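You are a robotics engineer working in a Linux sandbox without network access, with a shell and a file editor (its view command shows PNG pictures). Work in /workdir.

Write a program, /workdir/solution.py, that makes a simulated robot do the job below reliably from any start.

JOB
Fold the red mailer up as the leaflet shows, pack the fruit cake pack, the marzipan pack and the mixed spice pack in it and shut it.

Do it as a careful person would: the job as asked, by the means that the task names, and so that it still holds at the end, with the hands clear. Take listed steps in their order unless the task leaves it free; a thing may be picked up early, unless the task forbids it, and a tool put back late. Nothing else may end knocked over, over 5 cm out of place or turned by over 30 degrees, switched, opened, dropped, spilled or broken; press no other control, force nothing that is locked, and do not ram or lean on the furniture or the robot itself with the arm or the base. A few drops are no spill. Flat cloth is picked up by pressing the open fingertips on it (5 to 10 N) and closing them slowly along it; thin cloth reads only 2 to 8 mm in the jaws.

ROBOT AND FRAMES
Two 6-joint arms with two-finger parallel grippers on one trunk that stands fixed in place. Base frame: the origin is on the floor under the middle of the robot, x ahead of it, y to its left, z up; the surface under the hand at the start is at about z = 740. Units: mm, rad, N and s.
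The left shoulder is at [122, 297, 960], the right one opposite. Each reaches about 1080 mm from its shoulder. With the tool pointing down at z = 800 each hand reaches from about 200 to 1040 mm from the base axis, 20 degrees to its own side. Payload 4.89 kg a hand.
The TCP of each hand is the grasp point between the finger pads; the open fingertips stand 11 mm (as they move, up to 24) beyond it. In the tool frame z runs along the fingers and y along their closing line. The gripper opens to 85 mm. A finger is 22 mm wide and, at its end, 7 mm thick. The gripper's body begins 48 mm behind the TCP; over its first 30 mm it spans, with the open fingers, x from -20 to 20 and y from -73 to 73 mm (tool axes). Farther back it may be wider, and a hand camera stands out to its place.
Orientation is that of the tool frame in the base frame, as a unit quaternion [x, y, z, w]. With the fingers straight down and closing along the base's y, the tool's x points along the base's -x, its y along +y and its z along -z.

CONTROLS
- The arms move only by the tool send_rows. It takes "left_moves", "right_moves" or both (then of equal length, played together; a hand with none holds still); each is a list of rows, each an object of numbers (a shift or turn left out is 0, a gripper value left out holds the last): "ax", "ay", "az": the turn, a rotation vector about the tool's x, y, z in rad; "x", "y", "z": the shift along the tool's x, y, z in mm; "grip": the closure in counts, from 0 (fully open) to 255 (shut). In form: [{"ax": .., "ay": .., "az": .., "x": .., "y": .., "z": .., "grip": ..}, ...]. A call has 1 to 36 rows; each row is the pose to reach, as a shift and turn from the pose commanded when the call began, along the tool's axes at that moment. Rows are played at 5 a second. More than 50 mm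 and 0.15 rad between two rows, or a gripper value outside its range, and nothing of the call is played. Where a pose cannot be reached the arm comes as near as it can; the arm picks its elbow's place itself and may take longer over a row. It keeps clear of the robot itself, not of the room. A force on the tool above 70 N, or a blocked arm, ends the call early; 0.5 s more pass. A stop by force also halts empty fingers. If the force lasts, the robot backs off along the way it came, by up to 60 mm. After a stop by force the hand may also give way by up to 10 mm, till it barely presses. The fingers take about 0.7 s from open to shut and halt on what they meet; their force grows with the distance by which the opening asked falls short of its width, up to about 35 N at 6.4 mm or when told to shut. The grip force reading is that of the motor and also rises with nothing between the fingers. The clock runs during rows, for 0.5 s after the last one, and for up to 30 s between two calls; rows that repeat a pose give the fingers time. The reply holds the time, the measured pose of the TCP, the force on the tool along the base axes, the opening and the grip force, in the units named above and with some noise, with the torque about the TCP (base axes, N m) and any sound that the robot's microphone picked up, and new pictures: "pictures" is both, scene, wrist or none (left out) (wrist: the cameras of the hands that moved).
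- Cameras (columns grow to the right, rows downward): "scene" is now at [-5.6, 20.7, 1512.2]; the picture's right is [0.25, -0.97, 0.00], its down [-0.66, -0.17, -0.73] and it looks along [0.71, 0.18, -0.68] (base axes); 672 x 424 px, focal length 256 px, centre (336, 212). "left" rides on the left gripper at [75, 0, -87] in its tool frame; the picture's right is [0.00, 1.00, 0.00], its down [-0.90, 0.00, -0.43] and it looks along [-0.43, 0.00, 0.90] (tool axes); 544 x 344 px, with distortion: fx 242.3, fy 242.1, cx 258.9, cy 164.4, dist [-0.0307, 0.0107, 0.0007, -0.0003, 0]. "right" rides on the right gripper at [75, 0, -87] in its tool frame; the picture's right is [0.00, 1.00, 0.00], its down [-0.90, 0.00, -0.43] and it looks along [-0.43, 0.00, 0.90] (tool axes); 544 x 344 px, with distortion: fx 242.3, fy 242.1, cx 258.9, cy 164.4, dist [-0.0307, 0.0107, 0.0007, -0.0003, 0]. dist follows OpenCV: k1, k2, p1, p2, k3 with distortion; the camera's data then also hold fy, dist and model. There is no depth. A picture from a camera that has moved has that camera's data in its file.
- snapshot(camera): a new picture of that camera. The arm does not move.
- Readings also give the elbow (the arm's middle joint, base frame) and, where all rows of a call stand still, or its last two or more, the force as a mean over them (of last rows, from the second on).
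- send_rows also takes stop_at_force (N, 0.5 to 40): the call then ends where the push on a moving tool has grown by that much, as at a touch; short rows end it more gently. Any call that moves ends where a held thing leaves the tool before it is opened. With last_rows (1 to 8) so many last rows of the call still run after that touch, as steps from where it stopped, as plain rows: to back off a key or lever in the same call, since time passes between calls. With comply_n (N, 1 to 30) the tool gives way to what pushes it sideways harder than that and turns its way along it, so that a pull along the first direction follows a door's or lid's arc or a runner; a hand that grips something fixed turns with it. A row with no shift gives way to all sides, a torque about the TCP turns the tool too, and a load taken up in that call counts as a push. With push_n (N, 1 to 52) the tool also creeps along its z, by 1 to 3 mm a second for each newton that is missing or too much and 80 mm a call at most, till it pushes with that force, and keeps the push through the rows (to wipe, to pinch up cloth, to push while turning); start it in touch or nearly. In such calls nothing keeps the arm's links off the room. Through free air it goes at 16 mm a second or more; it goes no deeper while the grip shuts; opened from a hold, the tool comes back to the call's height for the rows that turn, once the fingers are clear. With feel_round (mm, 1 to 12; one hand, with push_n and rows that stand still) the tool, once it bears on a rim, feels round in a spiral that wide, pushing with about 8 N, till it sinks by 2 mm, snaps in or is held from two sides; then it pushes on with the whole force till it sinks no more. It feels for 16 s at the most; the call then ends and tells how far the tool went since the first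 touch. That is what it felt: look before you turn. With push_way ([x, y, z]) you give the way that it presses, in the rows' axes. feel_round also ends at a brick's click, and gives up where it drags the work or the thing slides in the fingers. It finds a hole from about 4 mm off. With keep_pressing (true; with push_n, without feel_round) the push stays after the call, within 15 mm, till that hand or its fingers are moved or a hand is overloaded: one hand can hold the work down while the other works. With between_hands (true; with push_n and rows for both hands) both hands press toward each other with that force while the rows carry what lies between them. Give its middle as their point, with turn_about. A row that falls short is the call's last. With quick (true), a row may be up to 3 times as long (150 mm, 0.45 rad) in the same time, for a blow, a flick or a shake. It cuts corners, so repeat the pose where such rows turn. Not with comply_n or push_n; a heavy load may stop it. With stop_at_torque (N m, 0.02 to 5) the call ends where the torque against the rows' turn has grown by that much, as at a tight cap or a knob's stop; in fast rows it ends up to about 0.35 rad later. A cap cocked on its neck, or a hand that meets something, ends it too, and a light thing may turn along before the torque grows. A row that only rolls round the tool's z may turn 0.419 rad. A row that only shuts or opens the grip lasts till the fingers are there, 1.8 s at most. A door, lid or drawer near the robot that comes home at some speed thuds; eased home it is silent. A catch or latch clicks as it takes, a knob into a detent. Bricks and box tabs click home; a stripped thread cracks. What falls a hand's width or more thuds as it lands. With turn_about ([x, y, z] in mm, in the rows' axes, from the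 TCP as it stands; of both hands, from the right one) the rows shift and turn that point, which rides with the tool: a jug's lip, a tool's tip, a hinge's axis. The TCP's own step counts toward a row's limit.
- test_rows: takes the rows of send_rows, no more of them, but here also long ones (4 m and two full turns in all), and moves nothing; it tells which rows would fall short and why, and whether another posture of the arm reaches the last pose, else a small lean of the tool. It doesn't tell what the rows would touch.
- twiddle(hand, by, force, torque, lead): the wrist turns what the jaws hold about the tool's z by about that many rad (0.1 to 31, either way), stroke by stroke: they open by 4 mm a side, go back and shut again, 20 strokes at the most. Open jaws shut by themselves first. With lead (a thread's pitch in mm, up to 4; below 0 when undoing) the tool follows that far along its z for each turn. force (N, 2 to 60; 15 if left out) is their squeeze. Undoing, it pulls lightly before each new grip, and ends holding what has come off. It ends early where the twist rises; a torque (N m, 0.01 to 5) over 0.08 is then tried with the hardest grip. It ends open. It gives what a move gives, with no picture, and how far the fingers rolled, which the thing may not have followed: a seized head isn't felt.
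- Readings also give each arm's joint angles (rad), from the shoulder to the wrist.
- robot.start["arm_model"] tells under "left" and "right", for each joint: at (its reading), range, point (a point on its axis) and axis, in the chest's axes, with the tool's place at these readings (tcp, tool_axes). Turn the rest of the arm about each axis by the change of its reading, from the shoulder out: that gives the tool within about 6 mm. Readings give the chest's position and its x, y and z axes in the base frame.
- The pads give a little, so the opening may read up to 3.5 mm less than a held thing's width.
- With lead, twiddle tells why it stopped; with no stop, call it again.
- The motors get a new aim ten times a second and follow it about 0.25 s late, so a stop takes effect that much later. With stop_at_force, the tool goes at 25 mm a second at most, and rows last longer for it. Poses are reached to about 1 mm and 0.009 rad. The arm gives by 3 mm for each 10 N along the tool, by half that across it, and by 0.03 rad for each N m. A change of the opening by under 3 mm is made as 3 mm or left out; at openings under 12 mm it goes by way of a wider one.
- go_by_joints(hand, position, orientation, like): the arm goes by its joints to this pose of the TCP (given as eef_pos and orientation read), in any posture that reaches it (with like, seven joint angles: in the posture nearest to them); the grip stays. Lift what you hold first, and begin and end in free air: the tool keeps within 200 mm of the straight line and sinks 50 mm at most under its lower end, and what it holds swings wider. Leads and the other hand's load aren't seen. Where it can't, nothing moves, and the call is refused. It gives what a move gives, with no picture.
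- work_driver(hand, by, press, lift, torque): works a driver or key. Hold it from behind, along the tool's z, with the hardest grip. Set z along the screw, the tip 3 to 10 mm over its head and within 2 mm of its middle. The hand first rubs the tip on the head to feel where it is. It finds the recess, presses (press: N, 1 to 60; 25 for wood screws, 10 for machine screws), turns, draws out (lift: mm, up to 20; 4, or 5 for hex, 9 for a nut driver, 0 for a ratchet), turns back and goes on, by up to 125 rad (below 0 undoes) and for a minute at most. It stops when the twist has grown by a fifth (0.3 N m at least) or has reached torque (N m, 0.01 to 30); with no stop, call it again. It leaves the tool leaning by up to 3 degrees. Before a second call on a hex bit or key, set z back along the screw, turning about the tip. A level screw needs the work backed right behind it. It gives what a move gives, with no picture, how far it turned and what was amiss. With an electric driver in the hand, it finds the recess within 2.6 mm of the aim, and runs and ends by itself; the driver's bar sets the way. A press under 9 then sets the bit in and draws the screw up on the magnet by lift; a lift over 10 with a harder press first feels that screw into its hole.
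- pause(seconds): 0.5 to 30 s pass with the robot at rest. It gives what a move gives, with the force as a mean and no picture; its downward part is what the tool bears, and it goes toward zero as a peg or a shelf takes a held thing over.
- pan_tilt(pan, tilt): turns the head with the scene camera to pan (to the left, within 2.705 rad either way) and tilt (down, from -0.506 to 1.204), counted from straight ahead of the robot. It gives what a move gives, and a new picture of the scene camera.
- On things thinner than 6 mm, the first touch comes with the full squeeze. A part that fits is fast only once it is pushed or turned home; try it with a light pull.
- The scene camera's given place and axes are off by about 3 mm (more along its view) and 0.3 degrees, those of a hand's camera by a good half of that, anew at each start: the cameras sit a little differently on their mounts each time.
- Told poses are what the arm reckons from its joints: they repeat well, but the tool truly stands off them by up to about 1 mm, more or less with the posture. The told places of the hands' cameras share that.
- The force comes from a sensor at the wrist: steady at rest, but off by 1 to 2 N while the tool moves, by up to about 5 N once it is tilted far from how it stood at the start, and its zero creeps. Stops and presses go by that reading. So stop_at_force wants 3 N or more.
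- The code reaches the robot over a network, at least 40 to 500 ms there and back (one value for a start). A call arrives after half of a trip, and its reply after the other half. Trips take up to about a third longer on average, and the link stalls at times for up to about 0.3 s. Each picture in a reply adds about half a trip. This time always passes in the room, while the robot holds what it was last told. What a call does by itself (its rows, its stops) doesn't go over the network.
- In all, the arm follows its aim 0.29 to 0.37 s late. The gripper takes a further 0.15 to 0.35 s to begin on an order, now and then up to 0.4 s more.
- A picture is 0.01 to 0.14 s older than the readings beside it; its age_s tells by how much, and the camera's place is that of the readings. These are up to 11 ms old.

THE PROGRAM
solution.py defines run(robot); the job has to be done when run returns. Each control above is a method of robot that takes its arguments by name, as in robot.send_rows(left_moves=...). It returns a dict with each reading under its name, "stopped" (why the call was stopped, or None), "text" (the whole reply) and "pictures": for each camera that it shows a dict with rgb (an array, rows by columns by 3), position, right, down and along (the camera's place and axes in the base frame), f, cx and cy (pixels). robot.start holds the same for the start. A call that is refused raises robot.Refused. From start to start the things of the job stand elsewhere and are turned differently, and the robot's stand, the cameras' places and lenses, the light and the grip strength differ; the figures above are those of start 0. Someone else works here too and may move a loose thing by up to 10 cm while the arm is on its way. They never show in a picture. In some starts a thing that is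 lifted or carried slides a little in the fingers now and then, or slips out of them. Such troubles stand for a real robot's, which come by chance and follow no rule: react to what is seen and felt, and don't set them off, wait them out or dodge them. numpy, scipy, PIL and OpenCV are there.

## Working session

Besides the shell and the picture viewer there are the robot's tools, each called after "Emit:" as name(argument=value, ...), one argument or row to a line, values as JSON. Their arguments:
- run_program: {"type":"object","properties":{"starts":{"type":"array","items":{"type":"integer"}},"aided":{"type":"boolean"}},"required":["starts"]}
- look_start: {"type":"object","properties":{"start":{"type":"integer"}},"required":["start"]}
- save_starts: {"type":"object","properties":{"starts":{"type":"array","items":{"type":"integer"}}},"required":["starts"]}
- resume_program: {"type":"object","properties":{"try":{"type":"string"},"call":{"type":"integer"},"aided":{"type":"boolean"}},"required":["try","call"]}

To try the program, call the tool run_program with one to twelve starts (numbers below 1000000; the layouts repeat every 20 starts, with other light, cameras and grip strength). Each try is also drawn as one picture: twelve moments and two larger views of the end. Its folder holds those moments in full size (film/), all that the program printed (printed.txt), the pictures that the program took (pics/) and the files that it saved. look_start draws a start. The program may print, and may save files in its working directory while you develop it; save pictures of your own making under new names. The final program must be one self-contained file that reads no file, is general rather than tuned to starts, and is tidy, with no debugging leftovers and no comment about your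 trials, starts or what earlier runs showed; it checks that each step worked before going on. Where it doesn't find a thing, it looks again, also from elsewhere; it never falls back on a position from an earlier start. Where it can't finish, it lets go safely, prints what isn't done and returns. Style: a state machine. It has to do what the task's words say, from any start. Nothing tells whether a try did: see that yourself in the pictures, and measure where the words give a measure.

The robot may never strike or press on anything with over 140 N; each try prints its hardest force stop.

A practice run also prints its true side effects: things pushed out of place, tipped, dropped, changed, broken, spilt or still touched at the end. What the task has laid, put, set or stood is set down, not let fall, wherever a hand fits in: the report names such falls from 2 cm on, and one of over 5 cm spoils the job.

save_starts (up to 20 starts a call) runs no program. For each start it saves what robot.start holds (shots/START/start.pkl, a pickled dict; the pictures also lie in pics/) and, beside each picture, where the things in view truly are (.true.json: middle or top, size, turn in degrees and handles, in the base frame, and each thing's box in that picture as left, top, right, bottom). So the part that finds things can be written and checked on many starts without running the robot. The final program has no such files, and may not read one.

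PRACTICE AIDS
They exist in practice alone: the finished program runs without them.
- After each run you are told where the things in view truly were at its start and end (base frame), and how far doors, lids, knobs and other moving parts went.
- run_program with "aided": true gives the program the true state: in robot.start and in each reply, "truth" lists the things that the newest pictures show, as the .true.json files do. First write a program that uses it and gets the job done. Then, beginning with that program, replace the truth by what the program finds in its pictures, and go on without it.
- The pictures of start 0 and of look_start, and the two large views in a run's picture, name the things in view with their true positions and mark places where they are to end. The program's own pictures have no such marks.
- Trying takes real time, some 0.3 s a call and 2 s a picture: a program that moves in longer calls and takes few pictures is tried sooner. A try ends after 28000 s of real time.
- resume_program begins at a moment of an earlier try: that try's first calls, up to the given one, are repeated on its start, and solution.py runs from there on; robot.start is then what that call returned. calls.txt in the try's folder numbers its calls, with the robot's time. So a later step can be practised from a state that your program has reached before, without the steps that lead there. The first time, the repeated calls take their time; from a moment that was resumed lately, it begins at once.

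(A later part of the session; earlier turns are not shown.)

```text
Setback in packing: something is under the marzipan pack
Setback in packing: something is under the marzipan pack
Setback in packing: something is under the marzipan pack
Setback in packing: something is under the marzipan pack
Setback in packing: something is under the marzipan pack
Setback in packing: something is under the marzipan pack
Setback in packing: something is under the marzipan pack
Setback in packing: something is under the marzipan pack
Setback in packing: something is under the marzipan pack
Setback in packing: something is under the marzipan pack
Setback in packing: something is under the marzipan pack
Stopped because it did not work in several attempts. Not done: packing, shutting the lid.
The hands could not be drawn back all the way: something is under the marzipan pack
calls 364 time 1025.0

start 6: the program ran to its end; ended at 980 s after 312 calls; force stops 0; side effects: none; picture: runs/050_start6/film.png
truly, at the start (base frame, mm): red mailer middle [747.0, 296.0, 741.0], turned -58.0 degrees; fruit cake pack middle [741.0, 609.0, 755.0], turned 31.0 degrees; red mailer inside top [751.0, 298.0, 743.0], turned -58.0 degrees; marzipan pack middle [695.0, 4.0, 749.0], turned -84.0 degrees; mixed spice pack middle [1021.0, 125.0, 750.0], turned 134.0 degrees; red mailer left inner wall middle [649.0, 455.0, 741.0], turned to 0.0 degrees (shut 90.0, open 0.0); red mailer left wall top middle [666.0, 428.0, 741.0], turned to 0.0 degrees (shut 90.0, open 0.0); red mailer left outer wall middle [683.0, 400.0, 741.0], turned to -0.0 degrees (shut 90.0, open 0.0); red mailer left front ear middle [612.0, 349.0, 741.0], turned to -0.0 degrees (shut 90.0, open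 0.0); red mailer left back ear middle [760.0, 441.0, 741.0], turned to 0.0 degrees (shut 90.0, open 0.0); red mailer right front ear middle [735.0, 152.0, 741.0], turned to -0.0 degrees (shut 90.0, open 0.0); red mailer left lid wing middle [842.0, 477.0, 741.0], turned to 0.0 degrees (shut 90.0, open 0.0); red mailer front wall middle [673.0, 250.0, 741.0], turned to 0.0 degrees (shut 90.0, open 0.0); red mailer back wall middle [822.0, 343.0, 741.0], turned to -0.0 degrees (shut 90.0, open 0.0); red mailer right inner wall middle [846.0, 138.0, 741.0], turned to 0.0 degrees (shut 90.0, open 0.0); red mailer lid middle [896.0, 388.0, 741.0], turned to -0.0 degrees (shut 90.0, open 0.0)
truly, at the end (base frame, mm): red mailer left wall top middle [686.0, 219.0, 800.0], turned to 86.6 degrees (shut 90.0, open 0.0); red mailer right wall top middle [720.0, 41.0, 800.0], turned to 89.3 degrees (shut 90.0, open 0.0); red mailer left outer wall middle [686.0, 222.0, 771.0], turned to 89.5 degrees (shut 90.0, open 0.0); red mailer left lid wing middle [688.0, 211.0, 776.0], turned to 89.2 degrees (shut 90.0, open 0.0); red mailer left inner wall middle [687.0, 215.0, 771.0], turned to 92.6 degrees (shut 90.0, open 0.0); red mailer right outer wall middle [720.0, 38.0, 771.0], turned to 89.5 degrees (shut 90.0, open 0.0); red mailer right lid wing middle [719.0, 49.0, 776.0], turned to 88.9 degrees (shut 90.0, open 0.0); red mailer right inner wall middle [719.0, 45.0, 771.0], turned to 90.0 degrees (shut 90.0, open 0.0); red mailer lid middle [704.0, 130.0, 797.0], turned to 91.5 degrees (shut 90.0, open 0.0); red mailer back wall middle [761.0, 141.0, 771.0], turned to 90.8 degrees (shut 90.0, open 0.0); red mailer front wall middle [645.0, 119.0, 770.0], turned to 89.4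 degrees (shut 90.0, open 0.0)
truly, parts that move: red mailer left inner wall turns from 90 (shut) to 0 (open) degrees: 0 at the start, -0.1 to 130.1 on the way, 92.6 at the end; red mailer left wall top turns from 90 (shut) to 0 (open) degrees: 0 at the start, -0.8 to 88.5 on the way, 86.6 at the end; red mailer left outer wall turns from 90 (shut) to 0 (open) degrees: -0 at the start, -0 to 98.8 on the way, 89.5 at the end; red mailer left front ear turns from 90 (shut) to 0 (open) degrees: -0 at the start, -34.9 to 160.1 on the way, 89.5 at the end; red mailer left back ear turns from 90 (shut) to 0 (open) degrees: 0 at the start, -10.9 to 164 on the way, 89.5 at the end; red mailer right front ear turns from 90 (shut) to 0 (open) degrees: -0 at the start, -34.9 to 152.7 on the way, 89.5 at the end; red mailer left lid wing turns from 90 (shut) to 0 (open) degrees: 0 at the start, 0 to 153.2 on the way, 89.2 at the end; red mailer front wall turns from 90 (shut) to 0 (open) degrees: 0 at the start, 0 to 148.6 on the way, 89.4 at the end
The mailer is folded, packed and shut.
calls 312 time 980.0

start 8: the program ran to its end; ended at 1274 s after 410 calls; force stops 0; side effects: gift marzipan is still touched; picture: runs/050_start8/film.png
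truly, at the start (base frame, mm): red mailer middle [872.0, 251.0, 741.0], turned 30.0 degrees; fruit cake pack middle [963.0, 487.0, 755.0], turned 11.0 degrees; red mailer inside top [870.0, 254.0, 743.0], turned 30.0 degrees; marzipan pack middle [649.0, 47.0, 749.0], turned 157.0 degrees; mixed spice pack middle [765.0, 13.0, 750.0], turned 22.0 degrees; red mailer left lid wing middle [695.0, 352.0, 741.0], turned to 0.0 degrees (shut 90.0, open 0.0); red mailer left back ear middle [728.0, 268.0, 741.0], turned to 0.0 degrees (shut 90.0, open 0.0); red mailer left inner wall middle [710.0, 158.0, 741.0], turned to 0.0 degrees (shut 90.0, open 0.0); red mailer tuck flap middle [744.0, 474.0, 741.0], turned to -0.0 degrees (shut 90.0, open 0.0); red mailer left front ear middle [815.0, 118.0, 741.0], turned to -0.0 degrees (shut 90.0, open 0.0); red mailer left wall top middle [738.0, 174.0, 741.0], turned to 0.0 degrees (shut 90.0, open 0.0); red mailer lid middle [785.0, 402.0, 741.0], turned to -0.0 degrees (shut 90.0, open 0.0); red mailer left outer wall middle [766.0, 190.0, 741.0], turned to -0.0 degrees (shut 90.0, open 0.0)
truly, at the end (base frame, mm): red mailer middle [639.0, 184.0, 741.0], turned -79.0 degrees; fruit cake pack middle [630.0, -211.0, 755.0], turned -48.0 degrees; red mailer inside top [643.0, 184.0, 743.0], turned -79.0 degrees; marzipan pack middle [637.0, 201.0, 771.0], turned 101.0 degrees; mixed spice pack middle [636.0, 157.0, 753.0], turned 11.0 degrees; red mailer back wall middle [697.0, 195.0, 771.0], turned to 90.6 degrees (shut 90.0, open 0.0); red mailer front wall middle [581.0, 172.0, 770.0], turned to 89.7 degrees (shut 90.0, open 0.0); red mailer left inner wall middle [623.0, 268.0, 771.0], turned to 89.4 degrees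 (shut 90.0, open 0.0); red mailer left wall top middle [622.0, 272.0, 800.0], turned to 89.8 degrees (shut 90.0, open 0.0); red mailer left outer wall middle [621.0, 275.0, 771.0], turned to 89.5 degrees (shut 90.0, open 0.0); red mailer lid middle [720.0, 200.0, 852.0], turned to -25.0 degrees (shut 90.0, open 0.0); red mailer right inner wall middle [656.0, 99.0, 771.0], turned to 86.3 degrees (shut 90.0, open 0.0); red mailer right wall top middle [657.0, 95.0, 799.0], turned to 93.0 degrees (shut 90.0, open 0.0); red mailer left lid wing middle [685.0, 276.0, 862.0], turned to 89.6 degrees (shut 90.0, open 0.0); red mailer right lid wing middle [717.0, 115.0, 862.0], turned to 88.3 degrees (shut 90.0, open 0.0); red mailer tuck flap middle [727.0, 201.0, 924.0], turned to 63.4 degrees (shut 90.0, open 0.0)
truly, parts that move: red mailer left lid wing turns from 90 (shut) to 0 (open) degrees: 0 at the start, -0.4 to 154.1 on the way, 89.6 at the end; red mailer left back ear turns from 90 (shut) to 0 (open) degrees: 0 at the start, -13.3 to 161.3 on the way, 89.5 at the end; red mailer left inner wall turns from 90 (shut) to 0 (open) degrees: 0 at the start, -0.1 to 129.8 on the way, 89.4 at the end; red mailer tuck flap turns from 90 (shut) to 0 (open) degrees: -0 at the start, -0 to 111.8 on the way, 63.4 at the end; red mailer left front ear turns from 90 (shut) to 0 (open) degrees: -0 at the start, -27.9 to 163.4 on the way, 89.5 at the end; red mailer left wall top turns from 90 (shut) to 0 (open) degrees: 0 at the start, 0 to 91.5 on the way, 89.8 at the end; red mailer lid turns from 90 (shut) to 0 (open) degrees: -0 at the start, -53.8 to 2.1 on the way, -25 at the end; red mailer left outer wall turns from 90 (shut) to 0 (open) degrees: -0 at the start,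 -0.1 to 97 on the way, 89.5 at the end
Setback in making room round the mailer: the marzipan pack is not in the fingers
Setback in packing: something is under the marzipan pack
Setback in packing: something is under the marzipan pack
Setback in packing: something is under the marzipan pack
Setback in packing: something is under the marzipan pack
Setback in packing: something is under the marzipan pack
abort Setback('something is under the marzipan pack')
calls 410 time 1274.4

start 10: the program ran to its end; ended at 965 s after 320 calls; force stops 0; side effects: none; picture: runs/050_start10/film.png
truly, at the start (base frame, mm): red mailer middle [734.0, 381.0, 741.0], turned -97.0 degrees; fruit cake pack middle [698.0, 713.0, 755.0], turned 86.0 degrees; red mailer inside top [738.0, 381.0, 743.0], turned -97.0 degrees; marzipan pack middle [806.0, 63.0, 749.0], turned 26.0 degrees; mixed spice pack middle [666.0, 43.0, 750.0], turned -84.0 degrees; red mailer right inner wall middle [711.0, 196.0, 741.0], turned to 0.0 degrees (shut 90.0, open 0.0); red mailer right wall top middle [715.0, 228.0, 741.0], turned to 0.0 degrees (shut 90.0, open 0.0); red mailer front wall middle [647.0, 392.0, 741.0], turned to 0.0 degrees (shut 90.0, open 0.0); red mailer right front ear middle [634.0, 277.0, 741.0], turned to -0.0 degrees (shut 90.0, open 0.0); red mailer left front ear middle [663.0, 507.0, 741.0], turned to -0.0 degrees (shut 90.0, open 0.0); red mailer right outer wall middle [719.0, 260.0, 741.0], turned to -0.0 degrees (shut 90.0, open 0.0); red mailer right back ear middle [806.0, 255.0, 741.0], turned to 0.0 degrees (shut 90.0, open 0.0); red mailer left outer wall middle [750.0, 503.0, 741.0], turned to -0.0 degrees (shut 90.0, open 0.0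)
truly, at the end (base frame, mm): red mailer left wall top middle [678.0, 227.0, 799.0], turned to 91.7 degrees (shut 90.0, open 0.0); red mailer right wall top middle [713.0, 50.0, 799.0], turned to 92.5 degrees (shut 90.0, open 0.0); red mailer left outer wall middle [677.0, 230.0, 771.0], turned to 89.5 degrees (shut 90.0, open 0.0); red mailer left lid wing middle [680.0, 219.0, 776.0], turned to 88.9 degrees (shut 90.0, open 0.0); red mailer right outer wall middle [714.0, 47.0, 771.0], turned to 89.5 degrees (shut 90.0, open 0.0); red mailer right lid wing middle [712.0, 58.0, 776.0], turned to 88.9 degrees (shut 90.0, open 0.0); red mailer left inner wall middle [679.0, 223.0, 771.0], turned to 87.6 degrees (shut 90.0, open 0.0); red mailer right inner wall middle [712.0, 54.0, 771.0], turned to 86.8 degrees (shut 90.0, open 0.0); red mailer lid middle [696.0, 139.0, 797.0], turned to 91.5 degrees (shut 90.0, open 0.0); red mailer back wall middle [753.0, 150.0, 771.0], turned to 90.8 degrees (shut 90.0, open 0.0); red mailer front wall middle [637.0, 127.0, 770.0], turned to 89.3 degrees (shut 90.0, open 0.0)
truly, parts that move: red mailer right inner wall turns from 90 (shut) to 0 (open) degrees: 0 at the start, 0 to 129.2 on the way, 86.8 at the end; red mailer right wall top turns from 90 (shut) to 0 (open) degrees: 0 at the start, -0.1 to 94.5 on the way, 92.5 at the end; red mailer front wall turns from 90 (shut) to 0 (open) degrees: 0 at the start, 0 to 148.7 on the way, 89.3 at the end; red mailer right front ear turns from 90 (shut) to 0 (open) degrees: -0 at the start, -35.1 to 157.3 on the way, 89.5 at the end; red mailer left front ear turns from 90 (shut) to 0 (open) degrees: -0 at the start, -35.1 to 161.5 on the way, 89.5 at the end; red mailer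 right outer wall turns from 90 (shut) to 0 (open) degrees: -0 at the start, -0.1 to 97 on the way, 89.5 at the end; red mailer right back ear turns from 90 (shut) to 0 (open) degrees: 0 at the start, -12.5 to 158.7 on the way, 89.5 at the end; red mailer left outer wall turns from 90 (shut) to 0 (open) degrees: -0 at the start, -0 to 97.6 on the way, 89.5 at the end
Setback in making room round the mailer: the mixed spice pack is not in the fingers
The mailer is folded, packed and shut.
calls 320 time 964.4

start 11: the program ran to its end; ended at 1107 s after 329 calls; force stops 0; side effects: none; picture: runs/050_start11/film.png
truly, at the start (base frame, mm): red mailer middle [900.0, 211.0, 741.0], turned 79.0 degrees; fruit cake pack middle [949.0, 473.0, 755.0], turned 109.0 degrees; red mailer inside top [896.0, 212.0, 743.0], turned 79.0 degrees; marzipan pack middle [659.0, 7.0, 749.0], turned -54.0 degrees; mixed spice pack middle [506.0, -68.0, 750.0], turned 105.0 degrees; red mailer tuck flap middle [648.0, 260.0, 741.0], turned to -0.0 degrees (shut 90.0, open 0.0); red mailer right lid wing middle [747.0, 346.0, 741.0], turned to 0.0 degrees (shut 90.0, open 0.0); red mailer lid middle [729.0, 245.0, 741.0], turned to -0.0 degrees (shut 90.0, open 0.0); red mailer right back ear middle [837.0, 342.0, 741.0], turned to 0.0 degrees (shut 90.0, open 0.0); red mailer back wall middle [813.0, 228.0, 741.0], turned to -0.0 degrees (shut 90.0, open 0.0); red mailer left lid wing middle [708.0, 143.0, 741.0], turned to 0.0 degrees (shut 90.0, open 0.0); red mailer right wall top middle [930.0, 363.0, 741.0], turned to 0.0 degrees (shut 90.0, open 0.0); red mailer right outer wall middle [923.0, 331.0, 741.0], turned to 0.0 degrees (shut 90.0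, open 0.0); red mailer right inner wall middle [936.0, 394.0, 741.0], turned to 0.0 degrees (shut 90.0, open 0.0); red mailer left back ear middle [793.0, 114.0, 741.0], turned to 0.0 degrees (shut 90.0, open 0.0); red mailer left inner wall middle [864.0, 28.0, 741.0], turned to 0.0 degrees (shut 90.0, open 0.0)
truly, at the end (base frame, mm): red mailer middle [646.0, 163.0, 741.0], turned -79.0 degrees; fruit cake pack middle [899.0, 535.0, 755.0], turned -172.0 degrees; red mailer inside top [650.0, 164.0, 743.0], turned -79.0 degrees; marzipan pack middle [675.0, 183.0, 752.0], turned 100.0 degrees; mixed spice pack middle [646.0, 106.0, 753.0], turned 9.0 degrees; red mailer left lid wing middle [696.0, 257.0, 861.0], turned to 88.6 degrees (shut 90.0, open 0.0); red mailer left wall top middle [629.0, 252.0, 799.0], turned to 91.6 degrees (shut 90.0, open 0.0); red mailer tuck flap middle [740.0, 181.0, 922.0], turned to 64.8 degrees (shut 90.0, open 0.0); red mailer left outer wall middle [628.0, 255.0, 771.0], turned to 89.5 degrees (shut 90.0, open 0.0); red mailer left inner wall middle [630.0, 248.0, 771.0], turned to 87.7 degrees (shut 90.0, open 0.0)
truly, parts that move: red mailer tuck flap turns from 90 (shut) to 0 (open) degrees: -0 at the start, -0 to 114 on the way, 64.8 at the end; red mailer right lid wing turns from 90 (shut) to 0 (open) degrees: 0 at the start, 0 to 153.9 on the way, 89.4 at the end; red mailer lid turns from 90 (shut) to 0 (open) degrees: -0 at the start, -52.1 to 1.6 on the way, -26.8 at the end; red mailer right back ear turns from 90 (shut) to 0 (open) degrees: 0 at the start, -10.3 to 160.6 on the way, 89.5 at the end; red mailer back wall turns from 90 (shut) to 0 (open) degrees: -0 at the start, -0.1 to 139.7 on the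 way, 89.7 at the end; red mailer left lid wing turns from 90 (shut) to 0 (open) degrees: 0 at the start, -0.4 to 152.6 on the way, 88.6 at the end; red mailer right wall top turns from 90 (shut) to 0 (open) degrees: 0 at the start, -0.1 to 94.9 on the way, 92.6 at the end; red mailer right outer wall turns from 90 (shut) to 0 (open) degrees: 0 at the start, -0.1 to 97.3 on the way, 89.5 at the end
Setback in packing: the fruit cake pack was not where it had been
Setback in packing: the fruit cake pack was not where it had been
Setback in packing: the fruit cake pack was not where it had been
Setback in packing: the fruit cake pack was not where it had been
Setback in packing: the fruit cake pack was not where it had been
Setback in packing: the fruit cake pack was not where it had been
abort Setback('the fruit cake pack was not where it had been')
calls 329 time 1106.7

start 13: the program ran to its end; ended at 1141 s after 349 calls; force stops 0; side effects: none; picture: runs/050_start13/film.png
truly, at the start (base frame, mm): red mailer middle [792.0, 306.0, 741.0], turned -159.0 degrees; fruit cake pack middle [1033.0, 548.0, 755.0], turned 62.0 degrees; red mailer inside top [793.0, 303.0, 743.0], turned -159.0 degrees; marzipan pack middle [560.0, 98.0, 749.0], turned 39.0 degrees; mixed spice pack middle [696.0, 11.0, 750.0], turned -68.0 degrees; red mailer right front ear middle [652.0, 345.0, 741.0], turned to -0.0 degrees (shut 90.0, open 0.0); red mailer front wall middle [760.0, 388.0, 741.0], turned to 0.0 degrees (shut 90.0, open 0.0); red mailer right lid wing middle [758.0, 105.0, 741.0], turned to 0.0 degrees (shut 90.0, open 0.0); red mailer right outer wall middle [677.0, 262.0, 741.0], turned to -0.0 degrees (shut 90.0, open 0.0); red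 mailer right wall top middle [647.0, 251.0, 741.0], turned to 0.0 degrees (shut 90.0, open 0.0); red mailer right inner wall middle [618.0, 239.0, 741.0], turned to 0.0 degrees (shut 90.0, open 0.0); red mailer right back ear middle [715.0, 184.0, 741.0], turned to 0.0 degrees (shut 90.0, open 0.0); red mailer left front ear middle [869.0, 429.0, 741.0], turned to -0.0 degrees (shut 90.0, open 0.0); red mailer tuck flap middle [884.0, 66.0, 741.0], turned to -0.0 degrees (shut 90.0, open 0.0); red mailer lid middle [854.0, 143.0, 741.0], turned to -0.0 degrees (shut 90.0, open 0.0); red mailer left outer wall middle [906.0, 350.0, 741.0], turned to -0.0 degrees (shut 90.0, open 0.0)
truly, at the end (base frame, mm): red mailer left wall top middle [612.0, 293.0, 799.0], turned to 91.9 degrees (shut 90.0, open 0.0); red mailer right wall top middle [648.0, 117.0, 799.0], turned to 92.6 degrees (shut 90.0, open 0.0); red mailer left outer wall middle [612.0, 297.0, 771.0], turned to 89.5 degrees (shut 90.0, open 0.0); red mailer left lid wing middle [614.0, 286.0, 776.0], turned to 89.2 degrees (shut 90.0, open 0.0); red mailer right outer wall middle [649.0, 113.0, 771.0], turned to 89.5 degrees (shut 90.0, open 0.0); red mailer left inner wall middle [613.0, 290.0, 771.0], turned to 87.4 degrees (shut 90.0, open 0.0); red mailer right lid wing middle [647.0, 125.0, 776.0], turned to 89.9 degrees (shut 90.0, open 0.0); red mailer right inner wall middle [648.0, 120.0, 771.0], turned to 86.7 degrees (shut 90.0, open 0.0); red mailer lid middle [631.0, 205.0, 797.0], turned to 91.5 degrees (shut 90.0, open 0.0); red mailer front wall middle [572.0, 193.0, 770.0], turned to 89.5 degrees (shut 90.0, open 0.0); red mailer back wall middle [688.0, 217.0, 771.0], turned to 90.8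 degrees (shut 90.0, open 0.0)
truly, parts that move: red mailer right front ear turns from 90 (shut) to 0 (open) degrees: -0 at the start, -32.2 to 157.9 on the way, 89.5 at the end; red mailer front wall turns from 90 (shut) to 0 (open) degrees: 0 at the start, 0 to 148 on the way, 89.5 at the end; red mailer right lid wing turns from 90 (shut) to 0 (open) degrees: 0 at the start, 0 to 154.3 on the way, 89.9 at the end; red mailer right outer wall turns from 90 (shut) to 0 (open) degrees: -0 at the start, -0.1 to 97.6 on the way, 89.5 at the end; red mailer right wall top turns from 90 (shut) to 0 (open) degrees: 0 at the start, 0 to 94.7 on the way, 92.6 at the end; red mailer right inner wall turns from 90 (shut) to 0 (open) degrees: 0 at the start, 0 to 131.2 on the way, 86.7 at the end; red mailer right back ear turns from 90 (shut) to 0 (open) degrees: 0 at the start, -14 to 159.5 on the way, 89.5 at the end; red mailer left front ear turns from 90 (shut) to 0 (open) degrees: -0 at the start, -32.2 to 160.9 on the way, 89.5 at the end
Setback in making room round the mailer: stopped in row 3 (left hand): the held thing left the tool; the commanded pose is now the measured one
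The mailer is folded, packed and shut.
calls 349 time 1140.1

start 15: the program ran to its end; ended at 919 s after 309 calls; force stops 0; side effects: none; picture: runs/050_start15/film.png
truly, at the start (base frame, mm): red mailer middle [785.0, 315.0, 741.0], turned -105.0 degrees; fruit cake pack middle [1023.0, 483.0, 755.0], turned -63.0 degrees; red mailer inside top [789.0, 314.0, 743.0], turned -105.0 degrees; marzipan pack middle [548.0, 98.0, 749.0], turned -162.0 degrees; mixed spice pack middle [572.0, -119.0, 750.0], turned 132.0 degrees; red mailer front wall middle [700.0, 337.0, 741.0], turned to 0.0 degrees (shut 90.0, open 0.0); red mailer left front ear middle [730.0, 449.0, 741.0], turned to -0.0 degrees (shut 90.0, open 0.0); red mailer right front ear middle [672.0, 224.0, 741.0], turned to -0.0 degrees (shut 90.0, open 0.0); red mailer left outer wall middle [816.0, 433.0, 741.0], turned to -0.0 degrees (shut 90.0, open 0.0); red mailer left wall top middle [824.0, 465.0, 741.0], turned to 0.0 degrees (shut 90.0, open 0.0); red mailer left inner wall middle [832.0, 496.0, 741.0], turned to 0.0 degrees (shut 90.0, open 0.0); red mailer right outer wall middle [754.0, 196.0, 741.0], turned to -0.0 degrees (shut 90.0, open 0.0); red mailer right inner wall middle [738.0, 134.0, 741.0], turned to 0.0 degrees (shut 90.0, open 0.0); red mailer right wall top middle [746.0, 165.0, 741.0], turned to 0.0 degrees (shut 90.0, open 0.0); red mailer back wall middle [870.0, 293.0, 741.0], turned to -0.0 degrees (shut 90.0, open 0.0); red mailer left back ear middle [898.0, 405.0, 741.0], turned to 0.0 degrees (shut 90.0, open 0.0)
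truly, at the end (base frame, mm): red mailer left wall top middle [649.0, 255.0, 799.0], turned to 92.7 degrees (shut 90.0, open 0.0); red mailer right wall top middle [685.0, 78.0, 799.0], turned to 92.7 degrees (shut 90.0, open 0.0); red mailer left outer wall middle [649.0, 259.0, 771.0], turned to 89.5 degrees (shut 90.0, open 0.0); red mailer left lid wing middle [651.0, 248.0, 776.0], turned to 88.9 degrees (shut 90.0, open 0.0); red mailer right outer wall middle [686.0, 75.0, 771.0], turned to 89.5 degrees (shut 90.0, open 0.0); red mailer right lid wing middle [684.0, 87.0, 776.0], turned to 90.0 degrees (shut 90.0, open 0.0); red mailer left inner wall middle [650.0, 252.0, 771.0], turned to 86.6 degrees (shut 90.0, open 0.0); red mailer right inner wall middle [684.0, 82.0, 771.0], turned to 86.6 degrees (shut 90.0, open 0.0); red mailer lid middle [668.0, 167.0, 797.0], turned to 91.5 degrees (shut 90.0, open 0.0); red mailer front wall middle [609.0, 155.0, 770.0], turned to 89.4 degrees (shut 90.0, open 0.0); red mailer back wall middle [725.0, 178.0, 771.0], turned to 90.8 degrees (shut 90.0, open 0.0)
truly, parts that move: red mailer front wall turns from 90 (shut) to 0 (open) degrees: 0 at the start, 0 to 147.8 on the way, 89.4 at the end; red mailer left front ear turns from 90 (shut) to 0 (open) degrees: -0 at the start, -31.4 to 162.3 on the way, 89.5 at the end; red mailer right front ear turns from 90 (shut) to 0 (open) degrees: -0 at the start, -31.4 to 157.6 on the way, 89.5 at the end; red mailer left outer wall turns from 90 (shut) to 0 (open) degrees: -0 at the start, -0.1 to 97.2 on the way, 89.5 at the end; red mailer left wall top turns from 90 (shut) to 0 (open) degrees: 0 at the start, 0 to 94.6 on the way, 92.7 at the end; red mailer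 left inner wall turns from 90 (shut) to 0 (open) degrees: 0 at the start, 0 to 130.9 on the way, 86.6 at the end; red mailer right outer wall turns from 90 (shut) to 0 (open) degrees: -0 at the start, -0.1 to 97.3 on the way, 89.5 at the end; red mailer right inner wall turns from 90 (shut) to 0 (open) degrees: 0 at the start, 0 to 132.8 on the way, 86.6 at the end
The mailer is folded, packed and shut.
calls 309 time 918.5

start 17: the program ran to its end; ended at 945 s after 306 calls; force stops 0; side effects: none; picture: runs/050_start17/film.png
truly, at the start (base frame, mm): red mailer middle [780.0, 335.0, 741.0], turned 151.0 degrees; fruit cake pack middle [736.0, 669.0, 755.0], turned -105.0 degrees; red mailer inside top [778.0, 332.0, 743.0], turned 151.0 degrees; marzipan pack middle [913.0, -13.0, 749.0], turned 43.0 degrees; mixed spice pack middle [751.0, 19.0, 750.0], turned -161.0 degrees; red mailer right inner wall middle [616.0, 425.0, 741.0], turned to 0.0 degrees (shut 90.0, open 0.0); red mailer right wall top middle [644.0, 410.0, 741.0], turned to 0.0 degrees (shut 90.0, open 0.0); red mailer right back ear middle [636.0, 315.0, 741.0], turned to 0.0 degrees (shut 90.0, open 0.0); red mailer right outer wall middle [673.0, 394.0, 741.0], turned to -0.0 degrees (shut 90.0, open 0.0); red mailer right lid wing middle [604.0, 231.0, 741.0], turned to 0.0 degrees (shut 90.0, open 0.0); red mailer tuck flap middle [656.0, 110.0, 741.0], turned to -0.0 degrees (shut 90.0, open 0.0); red mailer right front ear middle [720.0, 467.0, 741.0], turned to -0.0 degrees (shut 90.0, open 0.0); red mailer back wall middle [737.0, 258.0, 741.0], turned to -0.0 degrees (shut 90.0, open 0.0); red mailer lid middle [696.0, 183.0, 741.0], turned to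 -0.0 degrees (shut 90.0, open 0.0)
truly, at the end (base frame, mm): red mailer left wall top middle [670.0, 233.0, 800.0], turned to 90.0 degrees (shut 90.0, open 0.0); red mailer right wall top middle [709.0, 56.0, 799.0], turned to 92.8 degrees (shut 90.0, open 0.0); red mailer left outer wall middle [670.0, 236.0, 771.0], turned to 89.5 degrees (shut 90.0, open 0.0); red mailer left lid wing middle [673.0, 225.0, 776.0], turned to 89.4 degrees (shut 90.0, open 0.0); red mailer left inner wall middle [671.0, 229.0, 771.0], turned to 89.3 degrees (shut 90.0, open 0.0); red mailer right outer wall middle [709.0, 53.0, 771.0], turned to 89.5 degrees (shut 90.0, open 0.0); red mailer right lid wing middle [707.0, 64.0, 776.0], turned to 88.9 degrees (shut 90.0, open 0.0); red mailer right inner wall middle [708.0, 60.0, 771.0], turned to 86.4 degrees (shut 90.0, open 0.0); red mailer lid middle [690.0, 145.0, 797.0], turned to 91.5 degrees (shut 90.0, open 0.0); red mailer back wall middle [747.0, 157.0, 771.0], turned to 90.8 degrees (shut 90.0, open 0.0); red mailer front wall middle [632.0, 132.0, 770.0], turned to 89.4 degrees (shut 90.0, open 0.0)
truly, parts that move: red mailer right inner wall turns from 90 (shut) to 0 (open) degrees: 0 at the start, 0 to 129.7 on the way, 86.4 at the end; red mailer right wall top turns from 90 (shut) to 0 (open) degrees: 0 at the start, 0 to 94.4 on the way, 92.8 at the end; red mailer right back ear turns from 90 (shut) to 0 (open) degrees: 0 at the start, -9.7 to 157 on the way, 89.6 at the end; red mailer right outer wall turns from 90 (shut) to 0 (open) degrees: -0 at the start, -0.1 to 97.2 on the way, 89.5 at the end; red mailer right lid wing turns from 90 (shut) to 0 (open) degrees: 0 at the start, 0 to 162.4 on the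 way, 88.9 at the end; red mailer tuck flap turns from 90 (shut) to 0 (open) degrees: -0 at the start, -0 to 113.4 on the way, 88 at the end; red mailer right front ear turns from 90 (shut) to 0 (open) degrees: -0 at the start, -46.1 to 157.5 on the way, 89.5 at the end; red mailer back wall turns from 90 (shut) to 0 (open) degrees: -0 at the start, -0 to 139.4 on the way, 90.8 at the end
The mailer is folded, packed and shut.
calls 306 time 945.0

start 18: the program ran to its end; ended at 943 s after 311 calls; force stops 0; side effects: none; picture: runs/050_start18/film.png
truly, at the start (base frame, mm): red mailer middle [794.0, 299.0, 741.0], turned -143.0 degrees; fruit cake pack middle [1037.0, 453.0, 755.0], turned -23.0 degrees; red mailer inside top [797.0, 295.0, 743.0], turned -143.0 degrees; marzipan pack middle [631.0, 27.0, 749.0], turned -56.0 degrees; mixed spice pack middle [760.0, 42.0, 750.0], turned 117.0 degrees; red mailer right front ear middle [649.0, 298.0, 741.0], turned to -0.0 degrees (shut 90.0, open 0.0); red mailer front wall middle [741.0, 369.0, 741.0], turned to 0.0 degrees (shut 90.0, open 0.0); red mailer right inner wall middle [646.0, 186.0, 741.0], turned to 0.0 degrees (shut 90.0, open 0.0); red mailer right wall top middle [671.0, 205.0, 741.0], turned to 0.0 degrees (shut 90.0, open 0.0); red mailer right outer wall middle [697.0, 225.0, 741.0], turned to -0.0 degrees (shut 90.0, open 0.0); red mailer left front ear middle [834.0, 438.0, 741.0], turned to -0.0 degrees (shut 90.0, open 0.0); red mailer right back ear middle [754.0, 159.0, 741.0], turned to 0.0 degrees (shut 90.0, open 0.0)
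truly, at the end (base frame, mm): red mailer left wall top middle [645.0, 266.0, 800.0], turned to 87.0 degrees (shut 90.0, open 0.0); red mailer right wall top middle [681.0, 89.0, 799.0], turned to 90.6 degrees (shut 90.0, open 0.0); red mailer left outer wall middle [645.0, 269.0, 771.0], turned to 89.5 degrees (shut 90.0, open 0.0); red mailer left lid wing middle [647.0, 258.0, 776.0], turned to 89.9 degrees (shut 90.0, open 0.0); red mailer right outer wall middle [681.0, 85.0, 771.0], turned to 89.5 degrees (shut 90.0, open 0.0); red mailer right lid wing middle [679.0, 97.0, 776.0], turned to 89.8 degrees (shut 90.0, open 0.0); red mailer left inner wall middle [646.0, 262.0, 771.0], turned to 92.2 degrees (shut 90.0, open 0.0); red mailer right inner wall middle [680.0, 92.0, 771.0], turned to 88.7 degrees (shut 90.0, open 0.0); red mailer lid middle [664.0, 177.0, 797.0], turned to 91.5 degrees (shut 90.0, open 0.0); red mailer back wall middle [720.0, 189.0, 771.0], turned to 90.8 degrees (shut 90.0, open 0.0); red mailer front wall middle [605.0, 166.0, 770.0], turned to 89.6 degrees (shut 90.0, open 0.0); mailer leaflet middle [1072.0, -22.0, 873.0], turned -133.0 degrees
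truly, parts that move: red mailer right front ear turns from 90 (shut) to 0 (open) degrees: -0 at the start, -34.3 to 158.3 on the way, 89.5 at the end; red mailer front wall turns from 90 (shut) to 0 (open) degrees: 0 at the start, 0 to 148.5 on the way, 89.6 at the end; red mailer right inner wall turns from 90 (shut) to 0 (open) degrees: 0 at the start, 0 to 132.2 on the way, 88.7 at the end; red mailer right wall top turns from 90 (shut) to 0 (open) degrees: 0 at the start, 0 to 92.5 on the way, 90.6 at the end; red mailer right outer wall turns from 90 (shut) to 0 (open) degrees: -0 at the start, -0 to 96.8 on the way, 89.5 at the end; red mailer left front ear turns from 90 (shut) to 0 (open) degrees: -0 at the start, -34.3 to 161.2 on the way, 89.5 at the end; red mailer right back ear turns from 90 (shut) to 0 (open) degrees: 0 at the start, -11.9 to 159.3 on the way, 89.5 at the end; red mailer right lid wing turns from 90 (shut) to 0 (open) degrees: 0 at the start, 0 to 154.8 on the way, 89.8 at the end
The mailer is folded, packed and shut.
calls 311 time 942.3

start 19: the program ran to its end; ended at 1000 s after 301 calls; force stops 0; side effects: none; picture: runs/050_start19/film.png
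truly, at the start (base frame, mm): red mailer middle [719.0, 222.0, 741.0], turned -71.0 degrees; fruit cake pack middle [822.0, 714.0, 755.0], turned 179.0 degrees; red mailer inside top [723.0, 223.0, 743.0], turned -71.0 degrees; marzipan pack middle [919.0, 52.0, 749.0], turned 20.0 degrees; mixed spice pack middle [663.0, -5.0, 750.0], turned -107.0 degrees; red mailer left inner wall middle [659.0, 398.0, 741.0], turned to 0.0 degrees (shut 90.0, open 0.0); red mailer left wall top middle [669.0, 368.0, 741.0], turned to 0.0 degrees (shut 90.0, open 0.0); red mailer left front ear middle [599.0, 304.0, 741.0], turned to -0.0 degrees (shut 90.0, open 0.0); red mailer left outer wall middle [679.0, 338.0, 741.0], turned to -0.0 degrees (shut 90.0, open 0.0); red mailer left back ear middle [764.0, 359.0, 741.0], turned to 0.0 degrees (shut 90.0, open 0.0); red mailer front wall middle [636.0, 193.0, 741.0], turned to 0.0 degrees (shut 90.0, open 0.0); red mailer right front ear middle [674.0, 84.0, 741.0], turned to -0.0 degrees (shut 90.0, open 0.0); red mailer back wall middle [802.0, 250.0, 741.0], turned to -0.0 degrees (shut 90.0, open 0.0); red mailer left lid wing middle [852.0, 376.0, 741.0], turned to 0.0 degrees (shut 90.0, open 0.0); red mailer right inner wall middle [779.0, 45.0, 741.0], turned to 0.0 degrees (shut 90.0, open 0.0); red mailer right wall top middle [769.0, 75.0, 741.0], turned to 0.0 degrees (shut 90.0, open 0.0)
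truly, at the end (base frame, mm): red mailer left wall top middle [679.0, 232.0, 800.0], turned to 88.0 degrees (shut 90.0, open 0.0); red mailer right wall top middle [713.0, 55.0, 799.0], turned to 92.1 degrees (shut 90.0, open 0.0); red mailer left outer wall middle [678.0, 235.0, 771.0], turned to 89.5 degrees (shut 90.0, open 0.0); red mailer left lid wing middle [681.0, 224.0, 776.0], turned to 89.9 degrees (shut 90.0, open 0.0); red mailer left inner wall middle [680.0, 228.0, 771.0], turned to 91.3 degrees (shut 90.0, open 0.0); red mailer right outer wall middle [713.0, 52.0, 771.0], turned to 89.5 degrees (shut 90.0, open 0.0); red mailer right lid wing middle [712.0, 63.0, 776.0], turned to 88.9 degrees (shut 90.0, open 0.0); red mailer right inner wall middle [712.0, 59.0, 771.0], turned to 87.1 degrees (shut 90.0, open 0.0); red mailer lid middle [697.0, 144.0, 797.0], turned to 91.5 degrees (shut 90.0, open 0.0); red mailer back wall middle [753.0, 154.0, 771.0], turned to 90.8 degrees (shut 90.0, open 0.0); red mailer front wall middle [638.0, 132.0, 770.0], turned to 89.6 degrees (shut 90.0, open 0.0)
truly, parts that move: red mailer left inner wall turns from 90 (shut) to 0 (open) degrees: 0 at the start, 0 to 130 on the way, 91.3 at the end; red mailer left wall top turns from 90 (shut) to 0 (open) degrees: 0 at the start, -0.1 to 90.2 on the way, 88 at the end; red mailer left front ear turns from 90 (shut) to 0 (open) degrees: -0 at the start, -32.4 to 163 on the way, 89.5 at the end; red mailer left outer wall turns from 90 (shut) to 0 (open) degrees: -0 at the start, -0 to 98.4 on the way, 89.5 at the end; red mailer left back ear turns from 90 (shut) to 0 (open) degrees: 0 at the start, -8.4 to 161 on the way, 89.5 at the end; red mailer front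 wall turns from 90 (shut) to 0 (open) degrees: 0 at the start, 0 to 148 on the way, 89.6 at the end; red mailer right front ear turns from 90 (shut) to 0 (open) degrees: -0 at the start, -32.4 to 156.3 on the way, 89.5 at the end; red mailer back wall turns from 90 (shut) to 0 (open) degrees: -0 at the start, -0 to 138.8 on the way, 90.8 at the end
The mailer is folded, packed and shut.
calls 301 time 998.7
```

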